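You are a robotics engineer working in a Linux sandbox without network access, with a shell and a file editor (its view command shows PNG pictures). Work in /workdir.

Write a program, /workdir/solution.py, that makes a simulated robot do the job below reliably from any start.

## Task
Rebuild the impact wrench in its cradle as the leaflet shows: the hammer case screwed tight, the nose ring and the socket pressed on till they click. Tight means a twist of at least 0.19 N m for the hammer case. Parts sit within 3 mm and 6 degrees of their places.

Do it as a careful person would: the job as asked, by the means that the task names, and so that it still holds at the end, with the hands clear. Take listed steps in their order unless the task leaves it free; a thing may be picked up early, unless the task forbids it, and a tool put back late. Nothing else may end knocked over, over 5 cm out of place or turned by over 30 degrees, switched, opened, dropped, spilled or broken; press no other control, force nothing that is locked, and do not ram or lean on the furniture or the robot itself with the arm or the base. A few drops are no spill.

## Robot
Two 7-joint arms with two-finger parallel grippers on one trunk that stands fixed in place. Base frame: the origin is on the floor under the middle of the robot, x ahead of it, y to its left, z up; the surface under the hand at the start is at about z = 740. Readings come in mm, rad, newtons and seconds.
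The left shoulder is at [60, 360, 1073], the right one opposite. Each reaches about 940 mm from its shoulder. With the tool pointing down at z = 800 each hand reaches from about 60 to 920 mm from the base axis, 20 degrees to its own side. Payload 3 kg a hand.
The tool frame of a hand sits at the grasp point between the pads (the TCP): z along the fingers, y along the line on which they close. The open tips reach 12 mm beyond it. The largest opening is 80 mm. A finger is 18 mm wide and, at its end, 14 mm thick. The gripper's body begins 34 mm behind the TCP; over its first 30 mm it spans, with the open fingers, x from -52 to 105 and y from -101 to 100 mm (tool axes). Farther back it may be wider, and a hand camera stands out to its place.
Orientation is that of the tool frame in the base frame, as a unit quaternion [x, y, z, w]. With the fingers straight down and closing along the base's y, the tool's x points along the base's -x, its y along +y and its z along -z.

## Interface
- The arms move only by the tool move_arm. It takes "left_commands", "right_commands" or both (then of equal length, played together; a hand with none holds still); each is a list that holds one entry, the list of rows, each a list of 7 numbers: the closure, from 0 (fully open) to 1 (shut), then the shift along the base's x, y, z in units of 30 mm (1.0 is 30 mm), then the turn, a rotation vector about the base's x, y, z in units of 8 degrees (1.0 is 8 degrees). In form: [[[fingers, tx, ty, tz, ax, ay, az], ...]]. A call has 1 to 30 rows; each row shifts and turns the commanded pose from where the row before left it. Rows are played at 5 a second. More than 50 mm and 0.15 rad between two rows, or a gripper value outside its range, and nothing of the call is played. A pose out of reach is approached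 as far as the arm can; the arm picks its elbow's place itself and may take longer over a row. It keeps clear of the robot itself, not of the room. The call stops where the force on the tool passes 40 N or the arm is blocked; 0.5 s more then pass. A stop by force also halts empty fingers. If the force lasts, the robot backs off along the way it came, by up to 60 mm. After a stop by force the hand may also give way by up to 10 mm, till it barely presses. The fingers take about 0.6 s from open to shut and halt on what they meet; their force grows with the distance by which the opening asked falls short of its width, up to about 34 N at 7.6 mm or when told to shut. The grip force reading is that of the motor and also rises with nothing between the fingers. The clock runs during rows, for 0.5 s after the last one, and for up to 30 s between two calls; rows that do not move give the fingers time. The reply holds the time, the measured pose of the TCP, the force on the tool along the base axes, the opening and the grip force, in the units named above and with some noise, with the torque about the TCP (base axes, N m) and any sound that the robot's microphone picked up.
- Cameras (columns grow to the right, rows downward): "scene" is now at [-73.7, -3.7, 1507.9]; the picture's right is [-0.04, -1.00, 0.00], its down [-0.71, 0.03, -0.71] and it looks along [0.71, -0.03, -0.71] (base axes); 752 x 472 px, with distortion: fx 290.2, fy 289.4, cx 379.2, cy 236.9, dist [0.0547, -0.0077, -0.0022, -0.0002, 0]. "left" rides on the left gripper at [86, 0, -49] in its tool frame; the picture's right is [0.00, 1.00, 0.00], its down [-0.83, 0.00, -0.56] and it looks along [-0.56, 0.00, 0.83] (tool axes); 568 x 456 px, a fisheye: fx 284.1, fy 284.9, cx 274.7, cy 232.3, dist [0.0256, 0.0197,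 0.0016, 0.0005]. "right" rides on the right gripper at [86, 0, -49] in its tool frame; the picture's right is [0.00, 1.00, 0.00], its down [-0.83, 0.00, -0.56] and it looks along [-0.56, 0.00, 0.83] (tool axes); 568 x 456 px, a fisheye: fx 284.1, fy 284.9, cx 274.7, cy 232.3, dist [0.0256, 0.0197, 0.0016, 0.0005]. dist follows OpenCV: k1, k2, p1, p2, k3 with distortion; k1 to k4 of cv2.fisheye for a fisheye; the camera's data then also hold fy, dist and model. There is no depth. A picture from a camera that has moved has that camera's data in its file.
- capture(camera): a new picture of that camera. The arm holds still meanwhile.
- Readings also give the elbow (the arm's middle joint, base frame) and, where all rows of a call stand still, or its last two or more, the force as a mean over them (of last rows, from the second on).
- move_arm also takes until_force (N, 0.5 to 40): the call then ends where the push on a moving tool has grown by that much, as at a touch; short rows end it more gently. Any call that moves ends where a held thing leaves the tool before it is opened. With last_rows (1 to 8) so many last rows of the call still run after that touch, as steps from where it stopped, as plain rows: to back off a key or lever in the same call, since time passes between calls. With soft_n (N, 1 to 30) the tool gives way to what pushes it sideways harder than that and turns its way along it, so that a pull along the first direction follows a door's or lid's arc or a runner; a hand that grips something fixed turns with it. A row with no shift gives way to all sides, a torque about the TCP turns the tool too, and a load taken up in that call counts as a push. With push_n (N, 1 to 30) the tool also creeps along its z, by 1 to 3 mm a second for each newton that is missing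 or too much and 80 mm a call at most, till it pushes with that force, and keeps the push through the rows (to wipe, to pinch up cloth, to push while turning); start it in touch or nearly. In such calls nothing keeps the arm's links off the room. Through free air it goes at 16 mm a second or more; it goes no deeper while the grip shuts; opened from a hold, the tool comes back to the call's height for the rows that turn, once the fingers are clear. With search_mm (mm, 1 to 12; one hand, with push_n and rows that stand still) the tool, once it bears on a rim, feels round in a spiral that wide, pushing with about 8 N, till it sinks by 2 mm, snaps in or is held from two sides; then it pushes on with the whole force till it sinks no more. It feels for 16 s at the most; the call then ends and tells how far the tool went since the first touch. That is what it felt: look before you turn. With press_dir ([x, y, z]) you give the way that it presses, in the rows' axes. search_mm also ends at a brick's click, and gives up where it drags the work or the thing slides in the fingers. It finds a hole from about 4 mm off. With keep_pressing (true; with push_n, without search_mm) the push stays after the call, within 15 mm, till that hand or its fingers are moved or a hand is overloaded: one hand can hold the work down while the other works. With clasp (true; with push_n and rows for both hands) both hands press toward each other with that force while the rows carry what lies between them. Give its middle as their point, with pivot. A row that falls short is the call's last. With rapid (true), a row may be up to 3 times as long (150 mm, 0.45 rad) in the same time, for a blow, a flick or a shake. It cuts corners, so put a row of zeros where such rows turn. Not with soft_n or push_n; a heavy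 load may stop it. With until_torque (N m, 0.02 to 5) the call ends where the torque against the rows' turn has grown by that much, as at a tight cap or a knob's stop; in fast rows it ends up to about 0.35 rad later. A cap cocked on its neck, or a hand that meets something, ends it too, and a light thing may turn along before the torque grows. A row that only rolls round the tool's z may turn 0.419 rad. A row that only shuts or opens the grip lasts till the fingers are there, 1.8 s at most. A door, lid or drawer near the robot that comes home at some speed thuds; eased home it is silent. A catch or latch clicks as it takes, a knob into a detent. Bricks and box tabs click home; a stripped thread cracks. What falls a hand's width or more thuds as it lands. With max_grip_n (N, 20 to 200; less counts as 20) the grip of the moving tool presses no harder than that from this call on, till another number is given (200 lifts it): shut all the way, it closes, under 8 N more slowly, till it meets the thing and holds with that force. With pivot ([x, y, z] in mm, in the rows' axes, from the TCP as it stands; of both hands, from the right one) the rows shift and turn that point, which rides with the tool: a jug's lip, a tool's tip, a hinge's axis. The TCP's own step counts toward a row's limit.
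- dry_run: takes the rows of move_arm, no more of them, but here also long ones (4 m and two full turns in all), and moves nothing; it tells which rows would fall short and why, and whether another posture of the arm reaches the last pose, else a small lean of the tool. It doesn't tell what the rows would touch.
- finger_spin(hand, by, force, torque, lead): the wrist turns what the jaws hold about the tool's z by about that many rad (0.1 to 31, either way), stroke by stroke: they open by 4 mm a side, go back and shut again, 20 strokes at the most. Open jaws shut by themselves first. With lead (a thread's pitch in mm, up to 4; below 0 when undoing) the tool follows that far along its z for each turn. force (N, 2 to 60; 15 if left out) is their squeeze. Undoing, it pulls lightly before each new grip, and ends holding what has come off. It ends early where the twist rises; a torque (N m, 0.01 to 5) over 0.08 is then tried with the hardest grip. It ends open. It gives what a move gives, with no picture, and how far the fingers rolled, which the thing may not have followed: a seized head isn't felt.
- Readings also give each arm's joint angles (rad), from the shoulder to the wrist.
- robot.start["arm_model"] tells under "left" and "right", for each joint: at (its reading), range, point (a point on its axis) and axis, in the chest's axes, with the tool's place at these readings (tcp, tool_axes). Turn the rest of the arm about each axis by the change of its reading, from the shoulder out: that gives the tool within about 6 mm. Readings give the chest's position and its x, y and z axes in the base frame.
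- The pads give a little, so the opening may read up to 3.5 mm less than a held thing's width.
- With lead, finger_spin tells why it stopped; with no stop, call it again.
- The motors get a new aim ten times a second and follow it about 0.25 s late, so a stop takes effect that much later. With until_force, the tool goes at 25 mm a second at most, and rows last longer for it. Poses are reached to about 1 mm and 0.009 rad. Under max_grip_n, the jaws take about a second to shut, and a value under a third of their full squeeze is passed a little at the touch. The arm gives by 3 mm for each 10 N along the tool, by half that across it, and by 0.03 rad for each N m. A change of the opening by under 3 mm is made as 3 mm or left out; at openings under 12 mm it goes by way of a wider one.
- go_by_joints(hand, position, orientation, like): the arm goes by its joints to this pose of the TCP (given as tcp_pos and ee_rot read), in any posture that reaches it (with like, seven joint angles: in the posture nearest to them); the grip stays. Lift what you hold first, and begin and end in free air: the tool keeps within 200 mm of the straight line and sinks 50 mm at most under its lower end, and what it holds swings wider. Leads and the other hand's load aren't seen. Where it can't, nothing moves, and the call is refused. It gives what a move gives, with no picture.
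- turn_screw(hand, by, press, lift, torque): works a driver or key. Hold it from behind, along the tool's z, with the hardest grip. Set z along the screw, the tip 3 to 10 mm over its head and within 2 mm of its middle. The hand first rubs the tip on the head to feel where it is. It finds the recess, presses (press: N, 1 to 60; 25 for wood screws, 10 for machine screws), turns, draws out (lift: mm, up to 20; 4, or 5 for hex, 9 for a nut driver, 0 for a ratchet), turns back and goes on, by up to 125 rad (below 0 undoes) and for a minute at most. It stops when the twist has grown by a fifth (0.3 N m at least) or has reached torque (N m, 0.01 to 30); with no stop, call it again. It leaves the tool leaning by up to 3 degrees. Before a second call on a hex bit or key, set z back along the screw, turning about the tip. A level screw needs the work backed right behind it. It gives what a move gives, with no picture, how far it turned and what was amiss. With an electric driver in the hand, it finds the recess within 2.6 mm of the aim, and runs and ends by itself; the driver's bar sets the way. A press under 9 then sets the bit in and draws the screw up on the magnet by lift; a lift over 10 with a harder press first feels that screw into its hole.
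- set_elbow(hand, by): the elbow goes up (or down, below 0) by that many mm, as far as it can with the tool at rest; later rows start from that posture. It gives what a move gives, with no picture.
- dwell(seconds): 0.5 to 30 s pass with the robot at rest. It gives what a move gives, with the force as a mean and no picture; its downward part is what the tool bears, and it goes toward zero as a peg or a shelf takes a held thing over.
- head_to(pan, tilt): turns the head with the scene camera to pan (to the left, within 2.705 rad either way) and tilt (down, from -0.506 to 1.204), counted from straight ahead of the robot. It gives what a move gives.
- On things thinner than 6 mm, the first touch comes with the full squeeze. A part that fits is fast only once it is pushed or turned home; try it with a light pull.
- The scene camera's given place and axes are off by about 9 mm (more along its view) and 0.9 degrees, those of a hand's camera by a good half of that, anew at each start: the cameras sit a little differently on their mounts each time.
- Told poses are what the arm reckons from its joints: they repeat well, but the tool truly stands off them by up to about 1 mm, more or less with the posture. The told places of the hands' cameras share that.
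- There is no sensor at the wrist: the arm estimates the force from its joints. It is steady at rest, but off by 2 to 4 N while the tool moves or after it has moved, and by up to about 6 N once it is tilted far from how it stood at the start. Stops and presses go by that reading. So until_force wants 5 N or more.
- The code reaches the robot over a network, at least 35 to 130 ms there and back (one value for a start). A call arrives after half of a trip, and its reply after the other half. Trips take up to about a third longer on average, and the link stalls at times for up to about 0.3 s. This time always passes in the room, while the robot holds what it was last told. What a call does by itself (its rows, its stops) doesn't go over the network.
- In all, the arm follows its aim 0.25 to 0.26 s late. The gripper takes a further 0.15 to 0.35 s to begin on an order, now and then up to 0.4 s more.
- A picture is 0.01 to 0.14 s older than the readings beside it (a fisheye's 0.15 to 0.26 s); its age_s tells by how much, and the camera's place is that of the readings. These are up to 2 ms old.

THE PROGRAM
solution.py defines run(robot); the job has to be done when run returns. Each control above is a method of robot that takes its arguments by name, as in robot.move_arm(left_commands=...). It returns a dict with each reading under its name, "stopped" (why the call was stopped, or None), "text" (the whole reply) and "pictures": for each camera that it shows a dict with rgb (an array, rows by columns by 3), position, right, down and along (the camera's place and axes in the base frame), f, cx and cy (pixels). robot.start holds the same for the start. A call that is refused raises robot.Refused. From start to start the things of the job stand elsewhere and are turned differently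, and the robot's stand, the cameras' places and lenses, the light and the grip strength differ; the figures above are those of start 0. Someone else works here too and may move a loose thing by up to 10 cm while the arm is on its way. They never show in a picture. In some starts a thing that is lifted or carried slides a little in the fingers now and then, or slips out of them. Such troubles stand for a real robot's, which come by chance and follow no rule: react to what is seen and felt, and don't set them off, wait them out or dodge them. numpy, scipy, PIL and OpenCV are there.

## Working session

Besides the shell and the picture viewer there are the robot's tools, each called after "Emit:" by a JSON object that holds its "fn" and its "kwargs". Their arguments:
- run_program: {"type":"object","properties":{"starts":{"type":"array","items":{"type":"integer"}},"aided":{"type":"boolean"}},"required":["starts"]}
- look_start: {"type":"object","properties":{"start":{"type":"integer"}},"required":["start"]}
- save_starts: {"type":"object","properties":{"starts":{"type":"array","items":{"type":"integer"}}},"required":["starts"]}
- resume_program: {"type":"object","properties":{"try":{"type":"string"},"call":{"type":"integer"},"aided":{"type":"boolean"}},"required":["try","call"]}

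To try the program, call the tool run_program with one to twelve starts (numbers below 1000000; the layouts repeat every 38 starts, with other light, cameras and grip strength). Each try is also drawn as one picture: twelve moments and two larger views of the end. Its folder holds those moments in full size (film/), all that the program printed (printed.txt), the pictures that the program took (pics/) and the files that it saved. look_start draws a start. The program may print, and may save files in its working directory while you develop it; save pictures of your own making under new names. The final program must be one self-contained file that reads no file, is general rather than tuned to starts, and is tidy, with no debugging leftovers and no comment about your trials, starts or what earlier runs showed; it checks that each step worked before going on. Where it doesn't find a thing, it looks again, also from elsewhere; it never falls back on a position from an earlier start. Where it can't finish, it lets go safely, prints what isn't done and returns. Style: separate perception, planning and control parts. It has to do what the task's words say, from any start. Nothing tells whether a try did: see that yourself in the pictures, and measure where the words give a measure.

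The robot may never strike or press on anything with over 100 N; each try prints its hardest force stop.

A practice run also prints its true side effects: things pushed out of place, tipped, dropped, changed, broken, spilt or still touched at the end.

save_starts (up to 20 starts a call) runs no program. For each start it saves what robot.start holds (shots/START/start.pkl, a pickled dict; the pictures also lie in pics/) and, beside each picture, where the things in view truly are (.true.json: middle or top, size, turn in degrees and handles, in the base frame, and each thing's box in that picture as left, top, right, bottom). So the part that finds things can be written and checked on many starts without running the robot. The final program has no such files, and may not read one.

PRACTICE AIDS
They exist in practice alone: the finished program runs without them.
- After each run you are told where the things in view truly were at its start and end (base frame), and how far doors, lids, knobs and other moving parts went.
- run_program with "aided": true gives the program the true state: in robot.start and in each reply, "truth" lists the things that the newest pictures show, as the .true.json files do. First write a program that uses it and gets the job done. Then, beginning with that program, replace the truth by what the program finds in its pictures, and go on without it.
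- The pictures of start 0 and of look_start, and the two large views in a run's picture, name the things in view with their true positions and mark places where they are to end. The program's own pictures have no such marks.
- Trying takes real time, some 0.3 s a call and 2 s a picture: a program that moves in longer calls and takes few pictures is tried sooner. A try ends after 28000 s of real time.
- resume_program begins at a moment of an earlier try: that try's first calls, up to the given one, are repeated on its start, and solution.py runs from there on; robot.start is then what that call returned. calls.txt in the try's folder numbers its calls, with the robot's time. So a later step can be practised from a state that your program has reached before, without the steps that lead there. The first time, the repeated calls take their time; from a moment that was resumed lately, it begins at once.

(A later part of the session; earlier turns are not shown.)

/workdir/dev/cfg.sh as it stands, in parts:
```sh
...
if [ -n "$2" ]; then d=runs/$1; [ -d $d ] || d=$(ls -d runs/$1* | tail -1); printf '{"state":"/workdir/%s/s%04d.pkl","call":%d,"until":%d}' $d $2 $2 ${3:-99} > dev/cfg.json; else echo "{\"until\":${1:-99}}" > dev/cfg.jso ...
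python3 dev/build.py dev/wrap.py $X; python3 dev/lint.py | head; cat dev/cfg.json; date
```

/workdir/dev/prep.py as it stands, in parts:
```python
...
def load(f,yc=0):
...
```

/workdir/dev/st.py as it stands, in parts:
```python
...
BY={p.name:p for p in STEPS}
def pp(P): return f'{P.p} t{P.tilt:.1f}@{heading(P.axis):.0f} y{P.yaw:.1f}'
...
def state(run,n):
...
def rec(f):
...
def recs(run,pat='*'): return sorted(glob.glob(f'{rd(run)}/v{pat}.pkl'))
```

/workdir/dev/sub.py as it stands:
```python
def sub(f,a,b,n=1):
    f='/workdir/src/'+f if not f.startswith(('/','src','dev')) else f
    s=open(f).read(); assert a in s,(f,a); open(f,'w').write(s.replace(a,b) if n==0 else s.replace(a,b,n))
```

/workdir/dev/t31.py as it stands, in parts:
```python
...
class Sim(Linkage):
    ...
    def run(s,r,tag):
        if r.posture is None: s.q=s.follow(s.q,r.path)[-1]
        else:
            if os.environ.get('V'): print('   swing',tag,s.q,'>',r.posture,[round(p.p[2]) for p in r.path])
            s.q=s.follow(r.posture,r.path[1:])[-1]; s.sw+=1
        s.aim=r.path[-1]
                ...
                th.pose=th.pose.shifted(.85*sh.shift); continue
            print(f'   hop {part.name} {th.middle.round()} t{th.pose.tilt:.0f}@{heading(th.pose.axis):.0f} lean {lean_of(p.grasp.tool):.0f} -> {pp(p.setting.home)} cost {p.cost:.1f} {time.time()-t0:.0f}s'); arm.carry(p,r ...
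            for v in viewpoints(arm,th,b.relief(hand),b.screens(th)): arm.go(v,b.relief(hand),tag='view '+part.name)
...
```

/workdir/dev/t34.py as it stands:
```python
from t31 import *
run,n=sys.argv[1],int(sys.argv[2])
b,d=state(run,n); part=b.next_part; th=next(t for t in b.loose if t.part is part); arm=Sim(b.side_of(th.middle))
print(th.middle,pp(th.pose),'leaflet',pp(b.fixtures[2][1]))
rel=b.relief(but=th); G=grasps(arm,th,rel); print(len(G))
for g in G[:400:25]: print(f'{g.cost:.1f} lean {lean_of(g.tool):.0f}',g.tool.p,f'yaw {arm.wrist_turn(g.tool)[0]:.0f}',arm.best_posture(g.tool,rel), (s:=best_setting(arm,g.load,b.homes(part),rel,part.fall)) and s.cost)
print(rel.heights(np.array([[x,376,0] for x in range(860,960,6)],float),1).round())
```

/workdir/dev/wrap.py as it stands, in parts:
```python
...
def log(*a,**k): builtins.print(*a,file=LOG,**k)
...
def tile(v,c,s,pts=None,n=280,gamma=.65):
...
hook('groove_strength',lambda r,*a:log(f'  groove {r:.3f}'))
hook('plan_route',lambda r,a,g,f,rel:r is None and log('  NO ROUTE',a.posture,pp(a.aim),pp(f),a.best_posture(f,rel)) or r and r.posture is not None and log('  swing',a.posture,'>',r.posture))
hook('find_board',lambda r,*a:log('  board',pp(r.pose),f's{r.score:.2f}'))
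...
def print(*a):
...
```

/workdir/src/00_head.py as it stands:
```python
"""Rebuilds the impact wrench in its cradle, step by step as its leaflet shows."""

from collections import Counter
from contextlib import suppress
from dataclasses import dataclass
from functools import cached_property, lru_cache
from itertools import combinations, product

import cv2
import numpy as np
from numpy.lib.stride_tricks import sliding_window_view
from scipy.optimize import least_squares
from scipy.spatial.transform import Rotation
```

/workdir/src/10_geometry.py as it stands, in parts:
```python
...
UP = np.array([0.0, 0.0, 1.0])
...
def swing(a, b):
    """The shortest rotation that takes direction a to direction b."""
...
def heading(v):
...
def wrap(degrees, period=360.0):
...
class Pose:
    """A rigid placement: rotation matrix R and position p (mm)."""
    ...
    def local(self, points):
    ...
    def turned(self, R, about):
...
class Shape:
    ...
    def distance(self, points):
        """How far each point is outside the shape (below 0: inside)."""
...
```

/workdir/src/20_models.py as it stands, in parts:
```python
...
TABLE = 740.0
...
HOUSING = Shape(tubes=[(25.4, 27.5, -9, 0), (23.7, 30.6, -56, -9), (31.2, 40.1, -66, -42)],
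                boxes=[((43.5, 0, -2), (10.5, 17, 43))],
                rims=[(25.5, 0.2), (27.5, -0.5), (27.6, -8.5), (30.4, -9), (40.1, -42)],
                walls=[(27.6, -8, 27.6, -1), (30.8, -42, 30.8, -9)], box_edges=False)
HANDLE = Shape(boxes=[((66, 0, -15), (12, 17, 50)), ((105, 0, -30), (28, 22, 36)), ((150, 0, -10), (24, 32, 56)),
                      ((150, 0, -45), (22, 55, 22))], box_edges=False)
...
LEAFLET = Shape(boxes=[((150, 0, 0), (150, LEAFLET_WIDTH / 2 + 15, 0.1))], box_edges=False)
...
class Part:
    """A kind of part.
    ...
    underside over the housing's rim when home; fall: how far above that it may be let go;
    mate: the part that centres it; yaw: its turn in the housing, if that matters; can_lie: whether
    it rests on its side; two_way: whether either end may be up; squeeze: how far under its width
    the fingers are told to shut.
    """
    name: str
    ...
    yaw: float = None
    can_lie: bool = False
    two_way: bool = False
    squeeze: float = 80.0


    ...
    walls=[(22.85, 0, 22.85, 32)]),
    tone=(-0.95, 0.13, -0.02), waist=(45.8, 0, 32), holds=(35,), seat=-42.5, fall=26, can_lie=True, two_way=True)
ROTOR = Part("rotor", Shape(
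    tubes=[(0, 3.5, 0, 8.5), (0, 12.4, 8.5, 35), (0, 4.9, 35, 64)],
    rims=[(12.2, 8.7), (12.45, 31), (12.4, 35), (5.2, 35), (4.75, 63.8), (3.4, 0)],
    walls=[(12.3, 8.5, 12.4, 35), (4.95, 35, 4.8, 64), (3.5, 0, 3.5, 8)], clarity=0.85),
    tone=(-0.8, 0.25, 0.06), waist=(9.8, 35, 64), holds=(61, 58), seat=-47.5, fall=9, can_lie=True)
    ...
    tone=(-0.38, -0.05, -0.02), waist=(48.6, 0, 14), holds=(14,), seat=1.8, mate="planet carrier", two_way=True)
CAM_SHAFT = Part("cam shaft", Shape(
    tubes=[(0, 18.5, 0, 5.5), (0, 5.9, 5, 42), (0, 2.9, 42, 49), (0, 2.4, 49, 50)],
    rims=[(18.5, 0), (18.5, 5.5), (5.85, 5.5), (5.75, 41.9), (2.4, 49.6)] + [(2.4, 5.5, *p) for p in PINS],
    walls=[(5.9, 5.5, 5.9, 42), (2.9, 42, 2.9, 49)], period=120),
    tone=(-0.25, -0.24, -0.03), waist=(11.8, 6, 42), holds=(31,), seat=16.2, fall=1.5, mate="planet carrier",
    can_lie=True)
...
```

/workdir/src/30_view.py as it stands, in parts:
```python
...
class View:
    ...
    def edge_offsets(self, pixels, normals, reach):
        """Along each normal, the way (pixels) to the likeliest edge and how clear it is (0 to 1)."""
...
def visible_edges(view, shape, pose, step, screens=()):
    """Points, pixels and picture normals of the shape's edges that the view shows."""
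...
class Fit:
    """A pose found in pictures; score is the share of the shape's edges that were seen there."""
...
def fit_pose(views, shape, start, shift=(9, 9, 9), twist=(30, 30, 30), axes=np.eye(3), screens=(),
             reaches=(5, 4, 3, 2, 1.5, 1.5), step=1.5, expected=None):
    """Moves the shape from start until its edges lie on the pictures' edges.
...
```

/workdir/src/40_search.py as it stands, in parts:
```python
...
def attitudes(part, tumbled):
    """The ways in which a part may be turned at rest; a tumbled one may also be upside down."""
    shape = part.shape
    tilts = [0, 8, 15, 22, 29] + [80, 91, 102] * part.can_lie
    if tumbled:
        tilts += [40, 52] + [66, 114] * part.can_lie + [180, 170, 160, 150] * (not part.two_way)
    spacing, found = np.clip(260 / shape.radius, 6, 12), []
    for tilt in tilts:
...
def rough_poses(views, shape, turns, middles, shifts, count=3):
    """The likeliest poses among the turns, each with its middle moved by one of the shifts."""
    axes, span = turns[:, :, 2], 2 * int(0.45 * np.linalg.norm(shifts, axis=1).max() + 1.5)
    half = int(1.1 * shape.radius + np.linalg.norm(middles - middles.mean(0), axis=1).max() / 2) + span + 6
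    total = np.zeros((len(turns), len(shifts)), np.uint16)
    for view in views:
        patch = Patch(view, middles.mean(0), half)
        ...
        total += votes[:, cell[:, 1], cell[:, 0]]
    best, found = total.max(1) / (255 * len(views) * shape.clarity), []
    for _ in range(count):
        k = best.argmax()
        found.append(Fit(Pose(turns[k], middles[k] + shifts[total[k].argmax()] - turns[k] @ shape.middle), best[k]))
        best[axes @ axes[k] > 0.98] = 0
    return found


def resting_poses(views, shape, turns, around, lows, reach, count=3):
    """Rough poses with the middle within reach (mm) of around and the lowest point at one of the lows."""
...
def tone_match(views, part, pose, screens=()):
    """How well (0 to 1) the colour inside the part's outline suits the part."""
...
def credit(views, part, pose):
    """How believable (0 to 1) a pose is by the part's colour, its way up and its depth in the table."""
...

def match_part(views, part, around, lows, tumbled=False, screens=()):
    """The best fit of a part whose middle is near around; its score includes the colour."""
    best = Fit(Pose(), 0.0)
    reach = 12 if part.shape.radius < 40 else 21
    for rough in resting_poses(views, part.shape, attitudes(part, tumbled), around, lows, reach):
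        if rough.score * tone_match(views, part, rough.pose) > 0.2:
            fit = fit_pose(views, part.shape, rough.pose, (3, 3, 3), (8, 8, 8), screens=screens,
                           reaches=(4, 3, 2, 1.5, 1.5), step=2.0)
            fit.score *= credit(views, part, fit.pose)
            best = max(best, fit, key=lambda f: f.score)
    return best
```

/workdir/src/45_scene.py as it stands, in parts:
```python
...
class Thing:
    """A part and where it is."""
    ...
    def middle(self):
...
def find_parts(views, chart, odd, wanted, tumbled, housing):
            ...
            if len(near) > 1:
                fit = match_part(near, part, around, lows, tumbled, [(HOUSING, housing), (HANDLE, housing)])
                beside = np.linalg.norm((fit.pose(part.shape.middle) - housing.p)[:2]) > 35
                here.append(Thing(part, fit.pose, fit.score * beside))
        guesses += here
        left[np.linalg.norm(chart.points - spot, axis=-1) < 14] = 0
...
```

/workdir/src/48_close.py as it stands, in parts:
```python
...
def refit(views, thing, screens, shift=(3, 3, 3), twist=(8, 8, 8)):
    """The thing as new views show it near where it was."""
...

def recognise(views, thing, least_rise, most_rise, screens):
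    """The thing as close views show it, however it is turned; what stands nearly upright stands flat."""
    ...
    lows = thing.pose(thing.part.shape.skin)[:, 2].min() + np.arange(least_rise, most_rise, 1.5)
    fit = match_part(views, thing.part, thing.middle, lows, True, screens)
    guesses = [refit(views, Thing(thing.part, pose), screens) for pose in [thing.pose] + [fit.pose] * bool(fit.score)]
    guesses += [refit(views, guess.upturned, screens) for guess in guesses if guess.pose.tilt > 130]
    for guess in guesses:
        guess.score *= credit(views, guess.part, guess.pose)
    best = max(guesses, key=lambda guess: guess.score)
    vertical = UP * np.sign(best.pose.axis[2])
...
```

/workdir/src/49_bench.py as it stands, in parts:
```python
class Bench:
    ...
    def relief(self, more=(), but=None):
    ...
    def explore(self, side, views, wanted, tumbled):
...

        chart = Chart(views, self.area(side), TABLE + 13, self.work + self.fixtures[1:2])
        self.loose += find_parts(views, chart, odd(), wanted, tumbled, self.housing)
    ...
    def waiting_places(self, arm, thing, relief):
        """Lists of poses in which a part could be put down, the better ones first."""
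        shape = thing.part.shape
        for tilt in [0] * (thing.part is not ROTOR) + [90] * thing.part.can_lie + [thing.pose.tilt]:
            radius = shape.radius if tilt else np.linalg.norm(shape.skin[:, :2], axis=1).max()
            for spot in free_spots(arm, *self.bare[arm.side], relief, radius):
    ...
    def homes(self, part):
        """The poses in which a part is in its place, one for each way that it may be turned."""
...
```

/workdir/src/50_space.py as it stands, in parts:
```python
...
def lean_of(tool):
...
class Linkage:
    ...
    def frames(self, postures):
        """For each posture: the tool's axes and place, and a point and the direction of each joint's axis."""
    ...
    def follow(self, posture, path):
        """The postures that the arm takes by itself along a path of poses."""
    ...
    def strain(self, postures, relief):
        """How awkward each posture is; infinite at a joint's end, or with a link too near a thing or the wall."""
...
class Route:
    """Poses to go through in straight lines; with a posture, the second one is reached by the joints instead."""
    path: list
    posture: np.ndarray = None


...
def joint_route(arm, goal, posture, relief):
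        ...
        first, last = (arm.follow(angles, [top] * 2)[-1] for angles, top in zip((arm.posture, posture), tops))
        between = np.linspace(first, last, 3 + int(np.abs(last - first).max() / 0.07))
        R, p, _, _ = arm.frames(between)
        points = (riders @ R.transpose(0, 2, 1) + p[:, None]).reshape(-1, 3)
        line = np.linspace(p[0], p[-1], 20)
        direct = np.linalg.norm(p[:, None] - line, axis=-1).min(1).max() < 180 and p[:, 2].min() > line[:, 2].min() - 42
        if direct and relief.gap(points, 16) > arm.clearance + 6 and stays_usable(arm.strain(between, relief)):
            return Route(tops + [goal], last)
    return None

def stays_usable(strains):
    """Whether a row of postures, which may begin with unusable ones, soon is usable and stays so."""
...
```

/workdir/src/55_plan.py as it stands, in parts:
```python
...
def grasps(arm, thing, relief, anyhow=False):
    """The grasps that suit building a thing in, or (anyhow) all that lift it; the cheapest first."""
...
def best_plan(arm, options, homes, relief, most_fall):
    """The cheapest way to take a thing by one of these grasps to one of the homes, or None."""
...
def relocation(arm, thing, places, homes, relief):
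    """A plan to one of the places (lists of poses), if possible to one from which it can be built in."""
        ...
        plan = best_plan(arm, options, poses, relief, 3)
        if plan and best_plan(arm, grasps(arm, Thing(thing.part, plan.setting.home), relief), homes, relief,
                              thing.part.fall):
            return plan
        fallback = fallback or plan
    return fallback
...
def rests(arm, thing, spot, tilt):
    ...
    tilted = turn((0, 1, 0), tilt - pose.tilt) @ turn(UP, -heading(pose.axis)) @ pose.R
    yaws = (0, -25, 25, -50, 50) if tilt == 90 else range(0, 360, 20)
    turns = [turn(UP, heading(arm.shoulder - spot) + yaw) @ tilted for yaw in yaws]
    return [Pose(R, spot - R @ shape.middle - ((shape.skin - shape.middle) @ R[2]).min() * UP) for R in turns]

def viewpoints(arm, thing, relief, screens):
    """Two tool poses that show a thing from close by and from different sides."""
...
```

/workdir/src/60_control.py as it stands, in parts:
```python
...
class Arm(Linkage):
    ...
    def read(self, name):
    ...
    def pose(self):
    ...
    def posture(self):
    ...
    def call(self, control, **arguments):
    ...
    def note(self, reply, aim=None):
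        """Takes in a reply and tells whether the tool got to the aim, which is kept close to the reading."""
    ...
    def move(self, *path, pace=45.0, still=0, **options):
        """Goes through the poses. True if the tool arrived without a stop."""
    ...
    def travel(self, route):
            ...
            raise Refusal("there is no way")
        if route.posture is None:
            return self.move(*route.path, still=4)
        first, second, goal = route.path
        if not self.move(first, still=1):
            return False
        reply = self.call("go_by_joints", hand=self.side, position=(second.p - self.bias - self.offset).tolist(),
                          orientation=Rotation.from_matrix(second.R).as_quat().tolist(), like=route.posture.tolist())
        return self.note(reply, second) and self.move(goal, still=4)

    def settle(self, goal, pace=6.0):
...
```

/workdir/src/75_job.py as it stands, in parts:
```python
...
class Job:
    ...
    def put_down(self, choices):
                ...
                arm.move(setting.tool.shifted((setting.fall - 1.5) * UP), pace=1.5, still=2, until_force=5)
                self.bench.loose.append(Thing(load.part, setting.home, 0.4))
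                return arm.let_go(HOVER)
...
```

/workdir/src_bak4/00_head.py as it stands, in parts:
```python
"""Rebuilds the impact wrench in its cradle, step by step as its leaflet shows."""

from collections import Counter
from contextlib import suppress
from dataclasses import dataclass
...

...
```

View /workdir/pics/a.png

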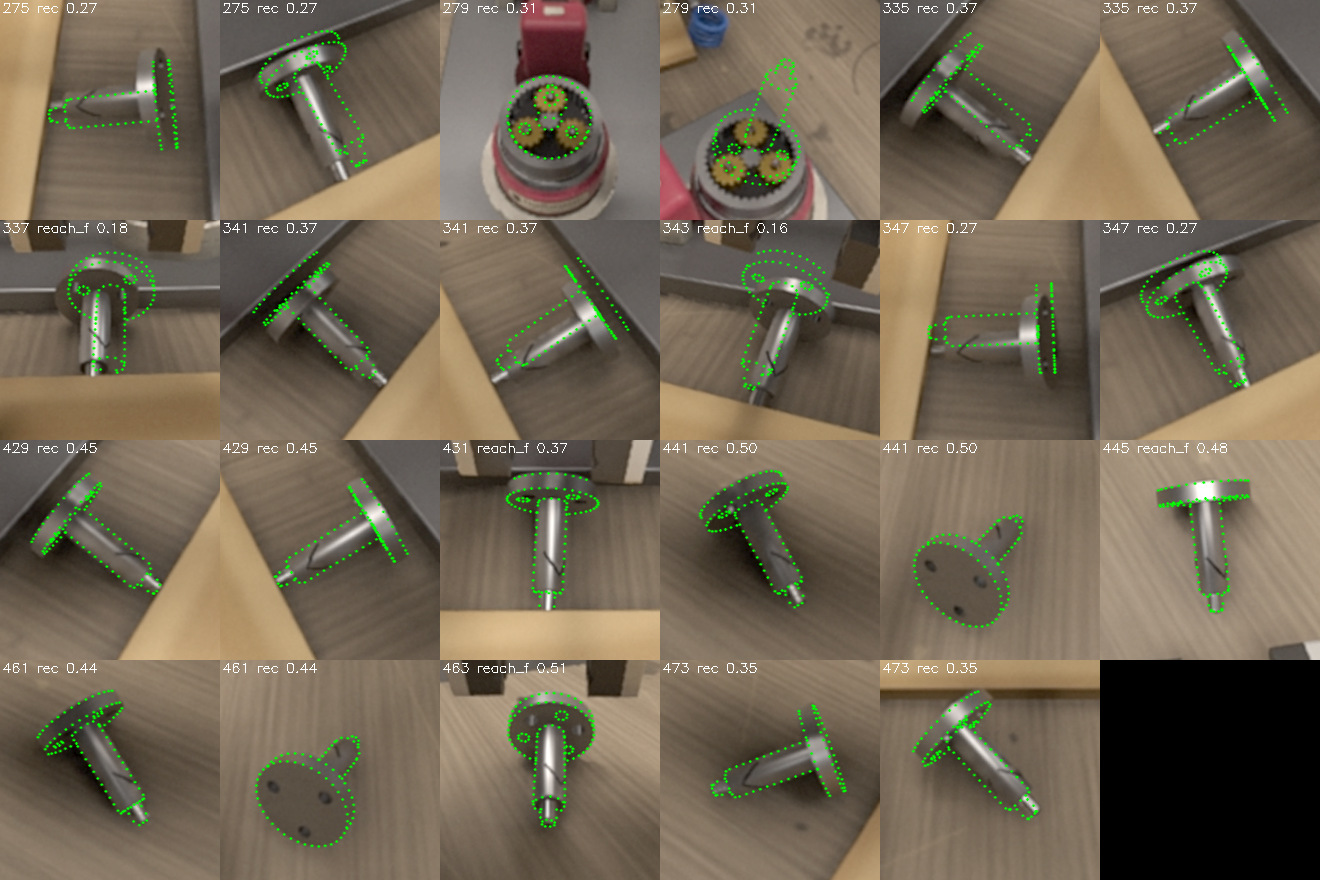

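```bash
cd /workdir && cp -r src src_bak5 && python3 - <<'E'
import sys,re; sys.path.insert(0,'dev')
from sub import sub
# rests
sub('src/20_models.py','''    mate: the part that centres it; yaw: its turn in the housing, if that matters; can_lie: whether
    it rests on its side; two_way: whether either end may be up; squeeze: how far under its width
    the fingers are told to shut.
''','''    mate: the part that centres it; yaw: its turn in the housing, if that matters; rests: the tilts
    at which it may be put down (upright, leaning so that it rights itself, lying); two_way: whether
    either end may be up; squeeze: how far under its width the fingers are told to shut.
''')
sub('src/20_models.py','''    can_lie: bool = False
    two_way: bool = False
    squeeze: float = 80.0
''','''    rests: tuple = (0,)
    two_way: bool = False
    squeeze: float = 80.0

    @property
    def lying_tilts(self):
        return [tilt for tilt in self.rests if tilt > 45]
''')
s=open('src/20_models.py').read()
for name,r in (('STATOR','(0, 25, 90)'),('ROTOR','(90,)'),('PLANET','(0, 25, 90)'),('CAM_SHAFT','(0, 30, 110)'),('SPRING','(0, 25, 90)'),('HAMMER','(0, 25, 90)'),('ANVIL','(0, 96)'),('CASE','(0, 90)'),('SOCKET','(0, 90)')):
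    i=s.index(name+' = Part('); j=s.index('can_lie=True',i); s=s[:j]+'rests='+r+s[j+12:]
assert 'can_lie' not in s
s=s.replace("walls=[(5.9, 5.5, 5.9, 42), (2.9, 42, 2.9, 49)], period=120)","walls=[(5.9, 5.5, 5.9, 42), (2.9, 42, 2.9, 49)], period=120, clarity=0.9)")
open('src/20_models.py','w').write(s)
sub('src/40_search.py','''    tilts = [0, 8, 15, 22, 29] + [80, 91, 102] * part.can_lie
    if tumbled:
        tilts += [40, 52] + [66, 114] * part.can_lie + [180, 170, 160, 150] * (not part.two_way)
''','''    tilts = [0, 8, 15, 22, 29] + [tilt + more for tilt in part.lying_tilts for more in (-10, 0, 11)]
    if tumbled:
        tilts += [40, 52] + [tilt + more for tilt in part.lying_tilts for more in (-23, 23)]
        tilts += [180, 170, 160, 150] * (not part.two_way)
''')
sub('src/40_search.py','''def match_part(views, part, around, lows, tumbled=False, screens=()):
    """The best fit of a part whose middle is near around; its score includes the colour."""
    best = Fit(Pose(), 0.0)
    reach = 12 if part.shape.radius < 40 else 21
    for rough in resting_poses(views, part.shape, attitudes(part, tumbled), around, lows, reach):
        if rough.score * tone_match(views, part, rough.pose) > 0.2:
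            fit = fit_pose(views, part.shape, rough.pose, (3, 3, 3), (8, 8, 8), screens=screens,
                           reaches=(4, 3, 2, 1.5, 1.5), step=2.0)
            fit.score *= credit(views, part, fit.pose)
            best = max(best, fit, key=lambda f: f.score)
    return best
''','''def match_part(views, part, around, lows, tumbled, screens, count=3):
    """A few fits of a part whose middle is near around; their scores include the colour."""
    fits, reach = [], 12 if part.shape.radius < 40 else 21
    for rough in resting_poses(views, part.shape, attitudes(part, tumbled), around, lows, reach, count):
        if rough.score * tone_match(views, part, rough.pose) > 0.2:
            fit = fit_pose(views, part.shape, rough.pose, (3, 3, 3), (8, 8, 8), screens=screens,
                           reaches=(4, 3, 2, 1.5, 1.5), step=2.0)
            fits.append(Fit(fit.pose, fit.score * credit(views, part, fit.pose)))
    return fits
''')
sub('src/45_scene.py','''                fit = match_part(near, part, around, lows, tumbled, [(HOUSING, housing), (HANDLE, housing)])
                beside = np.linalg.norm((fit.pose(part.shape.middle) - housing.p)[:2]) > 35
                here.append(Thing(part, fit.pose, fit.score * beside))
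''','''                fits = match_part(near, part, around, lows, tumbled, [(HOUSING, housing), (HANDLE, housing)])
                here += [Thing(part, fit.pose, fit.score) for fit in sorted(fits, key=lambda fit: fit.score)[-1:]
                         if np.linalg.norm((fit.pose(part.shape.middle) - housing.p)[:2]) > 35]
''')
sub('src/48_close.py','''def recognise(views''','''def support(thing, solids):
    """How believable (0 to 1) a pose is by the gap between the thing and what it could rest on."""
    points = thing.pose(thing.part.shape.skin)
    gap = min([points[:, 2].min() - TABLE] + [shape.distance(pose.local(points)).min() for shape, pose in solids])
    return float(np.clip(1.1 - gap / 15, 0.8, 1))


def recognise(views''')
sub('src/48_close.py','''    fit = match_part(views, thing.part, thing.middle, lows, True, screens)
    guesses = [refit(views, Thing(thing.part, pose), screens) for pose in [thing.pose] + [fit.pose] * bool(fit.score)]
''','''    fits = match_part(views, thing.part, thing.middle, lows, True, screens, 6)
    guesses = [refit(views, Thing(thing.part, start.pose), screens) for start in [thing] + fits]
''')
sub('src/48_close.py','''        guess.score *= credit(views, guess.part, guess.pose)
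''','''        guess.score *= credit(views, guess.part, guess.pose) * support(guess, screens)
''')
sub('src/49_bench.py','''        for tilt in [0] * (thing.part is not ROTOR) + [90] * thing.part.can_lie + [thing.pose.tilt]:
''','''        for tilt in thing.part.rests + (thing.pose.tilt,):
''')
sub('src/49_bench.py','self.work + self.fixtures[1:2])','self.work + self.fixtures[1:])')
sub('src/55_plan.py','''    yaws = (0, -25, 25, -50, 50) if tilt == 90 else range(0, 360, 20)
''','''    yaws = (0, -25, 25, -50, 50) if tilt in thing.part.lying_tilts else range(0, 360, 20)
''')
sub('src/55_plan.py','''def viewpoints(''','''def at_rest(part, pose):
    """A part that was let go on a level place; if it only leans, it has tipped back onto its base."""
    points = pose(part.shape.skin)
    righted = pose.turned(swing(pose.axis, UP), points[points[:, 2].argmin()])
    return Thing(part, righted if pose.tilt < 40 else pose, 0.4)


def viewpoints(''')
sub('src/55_plan.py','''        if plan and best_plan(arm, grasps(arm, Thing(thing.part, plan.setting.home), relief), homes, relief,
                              thing.part.fall):
            return plan
''','''        waiting = plan and at_rest(thing.part, plan.setting.home)
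        if plan and best_plan(arm, grasps(arm, waiting, relief), homes, relief, thing.part.fall):
            return plan
''')
sub('src/75_job.py','Thing(load.part, setting.home, 0.4)','at_rest(load.part, setting.home)')
# swings in pieces
sub('src/50_space.py','''    """Poses to go through in straight lines; with a posture, the second one is reached by the joints instead."""
    path: list
    posture: np.ndarray = None
''','''    """Poses to go through in straight lines; after the first, a swing by the joints through (pose, posture) stops."""
    path: list
    stops: list = ()
''')
sub('src/50_space.py','''        between = np.linspace(first, last, 3 + int(np.abs(last - first).max() / 0.07))
        R, p, _, _ = arm.frames(between)
        points = (riders @ R.transpose(0, 2, 1) + p[:, None]).reshape(-1, 3)
        line = np.linspace(p[0], p[-1], 20)
        direct = np.linalg.norm(p[:, None] - line, axis=-1).min(1).max() < 180 and p[:, 2].min() > line[:, 2].min() - 42
        if direct and relief.gap(points, 16) > arm.clearance + 6 and stays_usable(arm.strain(between, relief)):
            return Route(tops + [goal], last)
''','''        between = np.linspace(first, last, 1 + 18 * (1 + int(np.abs(last - first).max() / 1.2)))
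        R, p, _, _ = arm.frames(between)
        points = (riders @ R.transpose(0, 2, 1) + p[:, None]).reshape(-1, 3)
        if relief.gap(points, 16) > arm.clearance + 6 and stays_usable(arm.strain(between, relief)):
            stops = [(Pose(R[k], p[k]), between[k]) for k in range(18, len(between) - 1, 18)]
            return Route([tops[0], goal], stops + [(tops[1], last)])
''')
sub('src/60_control.py','''        if route.posture is None:
            return self.move(*route.path, still=4)
        first, second, goal = route.path
        if not self.move(first, still=1):
            return False
        reply = self.call("go_by_joints", hand=self.side, position=(second.p - self.bias - self.offset).tolist(),
                          orientation=Rotation.from_matrix(second.R).as_quat().tolist(), like=route.posture.tolist())
        return self.note(reply, second) and self.move(goal, still=4)
''','''        if not route.stops:
            return self.move(*route.path, still=4)
        top, goal = route.path
        return self.move(top, still=1) and all(self.swing_to(*stop) for stop in route.stops) and self.move(goal, still=4)

    def swing_to(self, goal, posture):
        reply = self.call("go_by_joints", hand=self.side, position=(goal.p - self.bias - self.offset).tolist(),
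                          orientation=Rotation.from_matrix(goal.R).as_quat().tolist(), like=posture.tolist())
        return self.note(reply, goal)
''')
sub('dev/wrap.py',"r and r.posture is not None and log('  swing',a.posture,'>',r.posture)","r and r.stops and log('  swing',a.posture,'>',r.stops[-1][1])")
sub('dev/t31.py','''        if r.posture is None: s.q''','''        if not r.stops: s.q''')
sub('dev/t31.py',"s.q,'>',r.posture,","s.q,'>',r.stops[-1][1],")
sub('dev/t31.py',"s.q=s.follow(r.posture,r.path[1:])[-1]","s.q=s.follow(r.stops[-1][1],r.path[1:]*2)[-1]")
sub('dev/t31.py',"th.pose=p.setting.home","th.pose=at_rest(part,p.setting.home).pose")
E
grep -n "can_lie\|match_part" src/*.py dev/wrap.py
cat > dev/t36.py <<'E'
# re-run recognise on stored records: t36.py RUN [pattern]
from st import *
for run in sys.argv[2:]:
  for f in recs(run,sys.argv[1]+'_rec'):
    d=rec(f); prior=Thing(d['thing'].part,Pose(*d['prior'])); onwork=prior.middle[2]>785 and abs(prior.middle[0]-665)<4
    t=time.time(); r=recognise(d['views'],prior,*((0,30) if onwork else (-7,7)),d['screens']); o=d['thing']
    e=np.linalg.norm(r.middle-o.middle)
    if e>.7 or abs(r.score-o.score)>.06 or os.environ.get('V'): print(run,f[-12:-8],o.part.name,f'{o.middle.round()} t{o.pose.tilt:.0f} s{o.score:.2f} -> {r.middle.round()} t{r.pose.tilt:.0f} s{r.score:.2f} {time.time()-t:.1f}s',flush=True)
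E
cd dev; python3 t36.py '*' 030_start27 & python3 t36.py '*' 030_start1 030_start9 > /tmp/a.txt; wait; cat /tmp/a.txt
```

```text
src/40_search.py:150:def match_part(views, part, around, lows, tumbled, screens, count=3):
src/45_scene.py:162:                fits = match_part(near, part, around, lows, tumbled, [(HOUSING, housing), (HANDLE, housing)])
src/48_close.py:50:    fits = match_part(views, thing.part, thing.middle, lows, True, screens, 6)
030_start27 0190 cam shaft [842. 391. 759.] t89 s0.11 -> [840. 395. 758.] t95 s0.19 0.6s
030_start27 0220 cam shaft [887. 303. 766.] t0 s0.61 -> [887. 303. 766.] t0 s0.67 0.6s
030_start27 0231 cam shaft [659.  56. 859.] t13 s0.56 -> [659.  56. 859.] t13 s0.62 0.7s
030_start27 0237 cam shaft [658.  55. 859.] t13 s0.69 -> [658.  55. 859.] t13 s0.76 0.7s
030_start27 0247 cam shaft [671.  49. 846.] t118 s0.30 -> [667.  47. 844.] t126 s0.33 0.7s
030_start27 0275 cam shaft [709. 168. 754.] t101 s0.27 -> [720. 161. 754.] t125 s0.35 0.6s
030_start27 0341 cam shaft [718. 166. 760.] t115 s0.37 -> [715. 161. 755.] t122 s0.42 0.6s
030_start27 0347 cam shaft [720. 170. 756.] t98 s0.27 -> [715. 170. 752.] t109 s0.45 0.6s
030_start27 0461 cam shaft [638. 497. 751.] t110 s0.44 -> [638. 497. 751.] t110 s0.50 0.5s
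030_start27 0473 cam shaft [710. 447. 749.] t109 s0.35 -> [709. 447. 750.] t110 s0.40 0.6s
030_start27 0513 cam shaft [634. 530. 751.] t112 s0.44 -> [634. 531. 749.] t109 s0.46 0.5s
030_start9 0212 cam shaft [648.  79. 776.] t0 s0.63 -> [648.  79. 776.] t0 s0.70 0.6s
030_start9 0352 hammer case [ 725. -230.  780.] t103 s0.29 -> [ 727. -222.  776.] t83 s0.27 0.5s
```

```bash
cd /workdir/dev && cat > t37.py <<'E'
from st import *
T=rec(recs('030_start27','0429_rec')[0])['thing']
for n in (275,335,341,347):
    d=rec(recs('030_start27',f'{n:04d}_rec')[0]); V=d['views']; prior=Thing(T.part,Pose(*d['prior']))
    r=refit(V,T,d['screens']); print(n,'true',r.middle,f't{r.pose.tilt:.0f} s{r.score:.2f}',credit(V,r.part,r.pose),support(r,d['screens']),'prior',prior.middle,prior.pose(T.part.shape.skin)[:,2].min())
    print('   rough at true',rough_poses(V,T.part.shape,r.pose.R[None],r.middle[None],np.array([[0,0,0.],[1,0,0],[-1,0,0],[0,1,0],[0,-1,0]]),1)[0].score)
    lows=prior.pose(T.part.shape.skin)[:,2].min()+np.arange(-7,7,1.5)
    for f in resting_poses(V,T.part.shape,attitudes(T.part,True),prior.middle,lows,12,5): print('    ',f.pose(T.part.shape.middle),f't{f.pose.tilt:.0f}@{heading(f.pose.axis):.0f} {f.score:.2f}')
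E
python3 t37.py
```

```text
275 true [714.75 170.05 751.47] t109 s0.46 1.0 1.0 prior [708.85 167.7  755.83] 742.024742051326
   rough at true 0.4684095860566449
     [713.35 163.2  749.26] t110@90 0.47
     [719.35 161.7  751.35] t121@97 0.47
     [705.85 163.2  760.46] t121@78 0.46
     [719.35 164.7  753.72] t133@93 0.44
     [719.35 172.2  759.31] t87@84 0.41
335 true [714.68 170.14 751.88] t112 s0.52 1.0 1.0 prior [710.1  170.47 751.76] 740.5619063266507
   rough at true 0.4989106753812636
     [719.1  164.47 758.42] t110@90 0.56
     [710.1  162.97 759.  ] t121@97 0.53
     [707.1  162.97 756.  ] t121@78 0.50
     [711.6  173.47 766.84] t87@-92 0.45
     [716.1  167.47 758.89] t100@77 0.42
341 true [715.03 169.86 751.78] t112 s0.54 1.0 1.0 prior [708.69 171.44 754.08] 742.213416626714
   rough at true 0.5076252723311547
     [713.19 160.94 754.52] t121@88 0.58
     [716.19 163.94 758.52] t110@81 0.53
     [707.19 165.44 760.02] t110@99 0.49
     [711.69 172.94 768.5 ] t87@-92 0.46
     [713.19 163.94 753.91] t133@93 0.43
347 true [714.83 169.9  751.6 ] t109 s0.45 1.0 1.0 prior [717.52 165.98 760.24] 747.475357144466
   rough at true 0.4596949891067538
     [714.52 170.48 751.83] t110@90 0.46
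     [707.02 162.98 762.91] t121@78 0.45
     [719.02 161.48 755.28] t121@97 0.45
     [710.02 164.48 759.18] t133@81 0.41
     [720.52 171.98 760.26] t87@84 0.40
```

```bash
cd /workdir && python3 - <<'E'
import sys,re; sys.path.insert(0,'dev')
from sub import sub
sub('src/40_search.py','''    """The likeliest poses among the turns, each with its middle moved by one of the shifts."""
''','''    """The likeliest poses among the turns, each with its middle moved by one of the shifts.

    The first three differ in their axes, further ones in their axes or their places.
    """
''')
sub('src/40_search.py','''    best, found = total.max(1) / (255 * len(views) * shape.clarity), []
    for _ in range(count):
        k = best.argmax()
        found.append(Fit(Pose(turns[k], middles[k] + shifts[total[k].argmax()] - turns[k] @ shape.middle), best[k]))
        best[axes @ axes[k] > 0.98] = 0
    return found
''','''    best, fresh, found = total.max(1), np.ones(len(turns), bool), []
    for rank in range(count):
        k = np.argmax(best * (fresh | (rank > 2)))
        shift, alike = shifts[total[k].argmax()], axes @ axes[k] > 0.97
        pose = Pose(turns[k], middles[k] + shift - turns[k] @ shape.middle)
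        found.append(Fit(pose, best[k] / (255 * len(views) * shape.clarity)))
        total[np.ix_(alike, np.linalg.norm(shifts - shift, axis=1) < 4)] = 0
        best[alike], fresh[alike] = total[alike].max(1), False
    return found
''')
sub('src/48_close.py','''    fits = match_part(views, thing.part, thing.middle, lows, True, screens, 6)
    guesses = [refit(views, Thing(thing.part, start.pose), screens) for start in [thing] + fits]
''','''    fits = sorted(match_part(views, thing.part, thing.middle, lows, True, screens, 20), key=lambda fit: -fit.score)
    guesses = [refit(views, Thing(thing.part, start.pose), screens) for start in [thing] + fits[:5]]
''')
E
cd dev; python3 t36.py '*' 030_start27 029_start3 029_start7 & python3 t36.py '*' 030_start1 030_start9 029_start2 > /tmp/a.txt; wait; cat /tmp/a.txt
```

```text
030_start27 0190 cam shaft [842. 391. 759.] t89 s0.11 -> [842. 372. 763.] t95 s0.20 0.8s
030_start27 0220 cam shaft [887. 303. 766.] t0 s0.61 -> [887. 303. 766.] t0 s0.67 1.0s
030_start27 0231 cam shaft [659.  56. 859.] t13 s0.56 -> [659.  56. 859.] t13 s0.62 1.2s
030_start27 0237 cam shaft [658.  55. 859.] t13 s0.69 -> [658.  55. 859.] t13 s0.76 1.1s
030_start27 0247 cam shaft [671.  49. 846.] t118 s0.30 -> [654.  50. 858.] t20 s0.34 1.1s
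030_start27 0275 cam shaft [709. 168. 754.] t101 s0.27 -> [715. 170. 751.] t109 s0.47 0.9s
030_start27 0335 cam shaft [709. 171. 754.] t112 s0.37 -> [715. 170. 752.] t112 s0.51 1.0s
030_start27 0341 cam shaft [718. 166. 760.] t115 s0.37 -> [715. 170. 752.] t112 s0.54 0.9s
030_start27 0347 cam shaft [720. 170. 756.] t98 s0.27 -> [715. 170. 752.] t109 s0.45 1.0s
030_start27 0461 cam shaft [638. 497. 751.] t110 s0.44 -> [638. 497. 751.] t110 s0.50 0.8s
030_start27 0473 cam shaft [710. 447. 749.] t109 s0.35 -> [709. 447. 750.] t110 s0.40 0.9s
030_start27 0513 cam shaft [634. 530. 751.] t112 s0.44 -> [634. 531. 749.] t109 s0.46 0.7s
029_start3 0128 planet gear [677. -99. 826.] t0 s0.57 -> [ 679. -101.  824.] t95 s0.55 0.5s
029_start7 0198 cam shaft [785. 165. 775.] t0 s0.59 -> [785. 165. 775.] t0 s0.66 0.9s
029_start7 0318 hammer case [ 775. -197.  780.] t115 s0.19 -> [ 744. -203.  803.] t33 s0.27 1.0s
030_start9 0212 cam shaft [648.  79. 776.] t0 s0.63 -> [648.  79. 776.] t0 s0.70 1.0s
030_start9 0288 anvil [ 576. -389.  762.] t19 s0.25 -> [ 581. -386.  768.] t17 s0.28 0.9s
030_start9 0352 hammer case [ 725. -230.  780.] t103 s0.29 -> [ 727. -226.  775.] t88 s0.27 1.0s
029_start2 0035 stator [571. 325. 762.] t16 s0.07 -> [560. 336. 765.] t70 s0.41 0.7s
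029_start2 0258 cam shaft [583. 212. 776.] t0 s0.67 -> [583. 212. 776.] t0 s0.75 0.9s
```

```bash
cd /workdir/dev && cat > t38.py <<'E'
# show re-run recognise: t38.py RUN:call ...
from st import *
exec(open('wrap.py').read().split('def tile')[1].split('TILES')[0].join(['def tile','']))
ims=[]
for a in sys.argv[1:]:
    run,n=a.split(':'); d=rec(recs(run,f'{int(n):04d}_rec')[0]); prior=Thing(d['thing'].part,Pose(*d['prior'])); V=d['views']
    r=recognise(V,prior,*((0,30) if prior.middle[2]>785 and abs(prior.middle[0]-665)<14 else (-7,7)),d['screens'])
    for t in (d['thing'],r):
        q=refit(V,t,d['screens']); print(a,t.middle,f't{t.pose.tilt:.0f} s{t.score:.2f} refit {q.score:.2f} credit {credit(V,q.part,q.pose):.2f} support {support(q,d["screens"]):.2f}')
    ims.append(np.hstack([tile(v,r.middle,t.part.shape.radius*1.3+10,[visible_edges(v,t.part.shape,t.pose,3.,d['screens'])[0]],n=240) for t in (d['thing'],r) for v in V]))
cv2.imwrite('/workdir/pics/a.png',np.vstack(ims))
E
python3 t38.py 029_start3:128 029_start2:35 030_start27:247
```

```text
029_start3:128 [677.2  -99.46 826.4 ] t0 s0.57 refit 0.57 credit 1.00 support 1.00
029_start3:128 [677.2  -99.46 826.4 ] t0 s0.57 refit 0.57 credit 1.00 support 1.00
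029_start2:35 [570.88 324.65 762.19] t16 s0.07 refit 0.08 credit 0.99 support 1.00
029_start2:35 [559.58 336.16 764.78] t70 s0.41 refit 0.43 credit 0.97 support 1.00
030_start27:247 [670.52  49.37 845.88] t118 s0.30 refit 0.35 credit 1.00 support 1.00
030_start27:247 [654.36  50.39 858.4 ] t20 s0.34 refit 0.34 credit 1.00 support 1.00
```

View /workdir/pics/a.png

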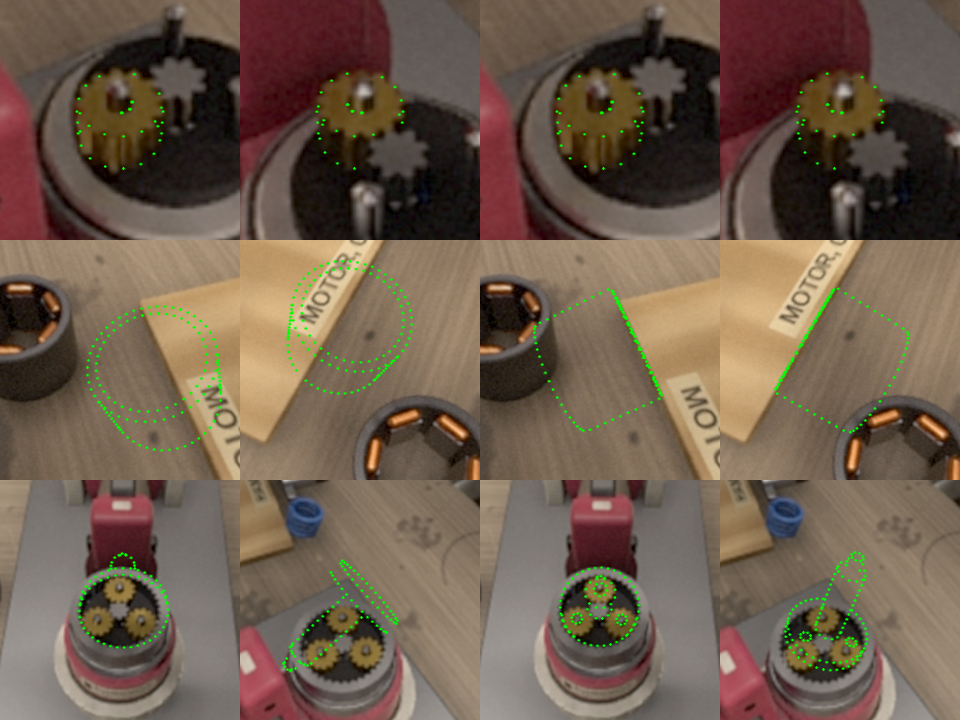

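```bash
cd /workdir && python3 - <<'E'
import sys,re; sys.path.insert(0,'dev')
from sub import sub
sub('src/48_close.py','''def support(thing, solids):''','''def outline_score(views, thing, screens):
    """The share of a thing's edges that the views show, where edges that fall together count once."""
    shape, seen, total = thing.part.shape, 0.0, 1e-6
    for view in views:
        points, pixels, normals = visible_edges(view, shape, thing.pose, 1.0, screens)
        if len(points):
            gaps, clear = view.edge_offsets(pixels, normals, 1.5)
            weights = 1 / np.exp(-cdist(pixels, pixels, "sqeuclidean") / 4).sum(1)
            seen, total = seen + weights @ (clear * np.exp(-(gaps / 0.9) ** 2)), total + weights.sum()
    return seen / total / shape.clarity


def support(thing, solids):''')
sub('src/48_close.py','''        guess.score *= credit(views, guess.part, guess.pose) * support(guess, screens)
''','''        guess.score = outline_score(views, guess, screens) * credit(views, guess.part, guess.pose) * support(guess, screens)
''')
sub('src/00_head.py','''from scipy.spatial.transform''','''from scipy.spatial.distance import cdist
from scipy.spatial.transform''')
E
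cat > dev/t36.py <<'E'
# re-run recognise on stored records: t36.py RUN...
from st import *
out=[]
for run in sys.argv[1:]:
  for f in recs(run,'*_rec'):
    d=rec(f); prior=Thing(d['thing'].part,Pose(*d['prior'])); onwork=prior.middle[2]>785 and abs(prior.middle[0]-665)<14 and prior.pose.tilt<.01
    t=time.time(); r=recognise(d['views'],prior,*((0,30) if onwork else (-7,7)),d['screens']); o=d['thing']
    e=np.linalg.norm(r.middle-o.middle); out.append((o.part.name,o.score,r.score,e))
    if e>1 or r.score<.42: print(run[4:],f[-12:-8],o.part.name,'W'*onwork,f'{o.middle.round()} t{o.pose.tilt:.0f} s{o.score:.2f} -> {r.middle.round()} t{r.pose.tilt:.0f} s{r.score:.2f}',flush=True)
for n in BY:
    a=np.array([o[1:3] for o in out if o[0]==n and o[3]<1 and o[1]>.36])
    if len(a): print(f'{n[:6]} {a[:,0].mean():.2f}>{a[:,1].mean():.2f}',end='; ')
print()
E
cd dev; python3 t36.py 030_start27 029_start3 029_start7 030_start6 030_start11 030_start13 029_start4 & python3 t36.py 030_start1 030_start9 029_start2 029_start5 030_start12 030_start10 > /tmp/a.txt; wait; cat /tmp/a.txt
```

```text
Traceback (most recent call last):
  File "/workdir/dev/t36.py", line 9, in <module>
    if e>1 or r.score<.42: print(run[4:],f[-12:-8],o.part.name,'W'*onwork,f'{o.middle.round()} t{o.pose.tilt:.0f} s{o.score:.2f} -> {r.middle.round()} t{r.pose.tilt:.0f} s{r.score:.2f}',flush=True)
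                                                               ~~~^~~~~~~
TypeError: can't multiply sequence by non-int of type 'numpy.bool'
Traceback (most recent call last):
  File "/workdir/dev/t36.py", line 9, in <module>
    if e>1 or r.score<.42: print(run[4:],f[-12:-8],o.part.name,'W'*onwork,f'{o.middle.round()} t{o.pose.tilt:.0f} s{o.score:.2f} -> {r.middle.round()} t{r.pose.tilt:.0f} s{r.score:.2f}',flush=True)
                                                               ~~~^~~~~~~
TypeError: can't multiply sequence by non-int of type 'numpy.bool'
```

```bash
cd /workdir/dev; sed -i "s/'W'\*onwork/'W'*int(onwork)/" t36.py; python3 t36.py 030_start27 029_start3 029_start7 030_start6 030_start11 030_start13 029_start4 > /tmp/b.txt & python3 t36.py 030_start1 030_start9 029_start2 029_start5 030_start12 030_start10 > /tmp/a.txt; wait; cat /tmp/b.txt /tmp/a.txt
```

```text
start27 0190 cam shaft  [842. 391. 759.] t89 s0.11 -> [840. 395. 758.] t95 s0.18
start27 0247 cam shaft W [671.  49. 846.] t118 s0.30 -> [654.  50. 858.] t20 s0.35
start27 0275 cam shaft  [709. 168. 754.] t101 s0.27 -> [715. 170. 751.] t109 s0.49
start27 0279 cam shaft W [654.  51. 860.] t19 s0.31 -> [654.  51. 860.] t19 s0.34
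start27 0335 cam shaft  [709. 171. 754.] t112 s0.37 -> [717. 172. 757.] t114 s0.50
start27 0341 cam shaft  [718. 166. 760.] t115 s0.37 -> [715. 170. 752.] t112 s0.51
start27 0347 cam shaft  [720. 170. 756.] t98 s0.27 -> [715. 170. 752.] t109 s0.47
start27 0429 cam shaft  [715. 170. 752.] t111 s0.45 -> [720. 171. 754.] t112 s0.48
start27 0473 cam shaft  [710. 447. 749.] t109 s0.35 -> [709. 447. 750.] t110 s0.40
start27 0513 cam shaft  [634. 530. 751.] t112 s0.44 -> [634. 531. 749.] t109 s0.41
start7 0318 hammer case  [ 775. -197.  780.] t115 s0.19 -> [ 782. -207.  786.] t110 s0.23
start4 0180 planet gear  [752. 209. 753.] t0 s0.01 -> [752. 209. 753.] t0 s0.01
start4 0184 planet gear W [659.  -9. 827.] t0 s0.00 -> [659.  -9. 827.] t0 s0.00
stator 0.61>0.60; rotor 0.61>0.62; bearin 0.53>0.55; planet 0.60>0.62; planet 0.62>0.56; ring g 0.61>0.62; cam sh 0.55>0.61; spring 0.54>0.56; spring 0.53>0.53; hammer 0.59>0.60; anvil 0.49>0.50; thrust 0.65>0.66; hammer 0.56>0.57; nose r 0.59>0.59; socket 0.63>0.65; 
start1 0321 anvil  [ 645. -135.  750.] t95 s0.36 -> [ 645. -135.  750.] t93 s0.38
start1 0497 socket  [ 720. -411.  755.] t90 s0.02 -> [ 720. -411.  755.] t90 s0.02
start9 0288 anvil  [ 576. -389.  762.] t19 s0.25 -> [ 581. -384.  766.] t14 s0.27
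start9 0352 hammer case  [ 725. -230.  780.] t103 s0.29 -> [ 725. -221.  775.] t92 s0.28
start2 0035 stator  [571. 325. 762.] t16 s0.07 -> [560. 336. 765.] t70 s0.25
start2 0080 rotor  [874. 234. 753.] t91 s0.39 -> [874. 234. 753.] t91 s0.39
start5 0123 planet gear W [677.  -1. 826.] t0 s0.43 -> [677.  -1. 826.] t0 s0.40
start10 0127 planet gear  [775. 336. 759.] t0 s0.49 -> [775. 336. 759.] t0 s0.42
start10 0161 ring gear  [832. 360. 752.] t14 s0.30 -> [832. 360. 752.] t14 s0.29
stator 0.58>0.57; rotor 0.57>0.56; bearin 0.50>0.52; planet 0.57>0.58; planet 0.55>0.49; ring g 0.66>0.68; cam sh 0.58>0.64; spring 0.56>0.57; spring 0.54>0.53; hammer 0.55>0.56; anvil 0.48>0.50; thrust 0.64>0.65; hammer 0.56>0.57; nose r 0.59>0.59; socket 0.63>0.64; 
```

```bash
cd /workdir && python3 - <<'E'
import sys,re; sys.path.insert(0,'dev')
from sub import sub
sub('src/48_close.py','''        guess.score = outline_score(views, guess, screens) * credit(views, guess.part, guess.pose) * support(guess, screens)
''','''        guess.score = min(guess.score, outline_score(views, guess, screens) + 0.05)
        guess.score *= credit(views, guess.part, guess.pose) * support(guess, screens)
''')
E
cd dev; python3 t36.py 030_start27 | head -12 & (python3 t34.py 030_start27 437 | cut -c1-150 | head -5; python3 - <<'E'
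from t31 import *
b,d=state('030_start27',437); b.fixtures[2]=(LEAFLET,Pose(b.fixtures[2][1].R,(937,59,740)))
th=next(t for t in b.loose if t.part is CAM_SHAFT); arm=Sim('left')
for n in (429,461,473,513):
    th.pose=rec(recs('030_start27',f'{n:04d}_rec')[0])['thing'].pose; rel=b.relief(but=th); t=time.time()
    p=relocation(arm,th,b.waiting_places(arm,th,b.relief()),b.homes(th.part),rel)
    print(n,f'lean {lean_of(p.grasp.tool):.0f}>{lean_of(p.setting.tool):.0f}',pp(p.setting.home),p.cost,time.time()-t)
E
) > /tmp/a.txt; wait; cat /tmp/a.txt
```

```text
start27 0190 cam shaft  [842. 391. 759.] t89 s0.11 -> [842. 372. 763.] t95 s0.20
start27 0247 cam shaft W [671.  49. 846.] t118 s0.30 -> [654.  50. 858.] t20 s0.34
start27 0275 cam shaft  [709. 168. 754.] t101 s0.27 -> [715. 170. 751.] t109 s0.47
start27 0279 cam shaft W [654.  51. 860.] t19 s0.31 -> [654.  51. 860.] t19 s0.34
start27 0335 cam shaft  [709. 171. 754.] t112 s0.37 -> [715. 170. 752.] t112 s0.51
start27 0341 cam shaft  [718. 166. 760.] t115 s0.37 -> [715. 170. 752.] t112 s0.54
start27 0347 cam shaft  [720. 170. 756.] t98 s0.27 -> [715. 170. 752.] t109 s0.45
start27 0473 cam shaft  [710. 447. 749.] t109 s0.35 -> [709. 447. 750.] t110 s0.40
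start27 0513 cam shaft  [634. 530. 751.] t112 s0.44 -> [634. 531. 749.] t109 s0.45
stator 0.58>0.58; rotor 0.59>0.59; bearin 0.57>0.57; planet 0.63>0.63; planet 0.56>0.54; ring g 0.67>0.67; cam sh 0.50>0.55; 
[642.26 504.97 758.49] [653.22 527.43 758.49] t90.0@-116 y-97.2 leaflet [936.26  50.97 740.  ] t60.0@172 y-8.0
30
6.7 lean 52 [639.63 499.57 758.49] yaw -116 (array([-0.07,  0.69, -0.04,  2.04, -1.77,  0.73, -0.51]), np.float64(0.34817285215484467)) 1.410994419321
11.7 lean 47 [638.9  495.97 761.93] yaw -122 (array([-0.04,  0.69, -0.06,  1.99, -1.38,  0.76, -1.01]), np.float64(0.21539386183171685)) 1.22257148887
[740. 740. 740. 740. 740. 740. 740. 740. 740. 740. 740. 740. 740. 740. 740. 740. 740.]
429 lean 21>60 [637.18 516.39 749.25] t30.0@-66 y-47.3 10.407411698477341 1.459174633026123
461 lean 20>60 [704.67 454.9  749.24] t30.0@-53 y-13.8 10.919109378607647 1.4998788833618164
473 lean 19>60 [631.16 516.38 749.25] t30.0@-66 y-5.1 10.66361939842957 1.2989299297332764
513 lean 22>60 [698.6  458.84 749.22] t30.0@-52 y-46.8 10.502457575125465 1.3667011260986328
```

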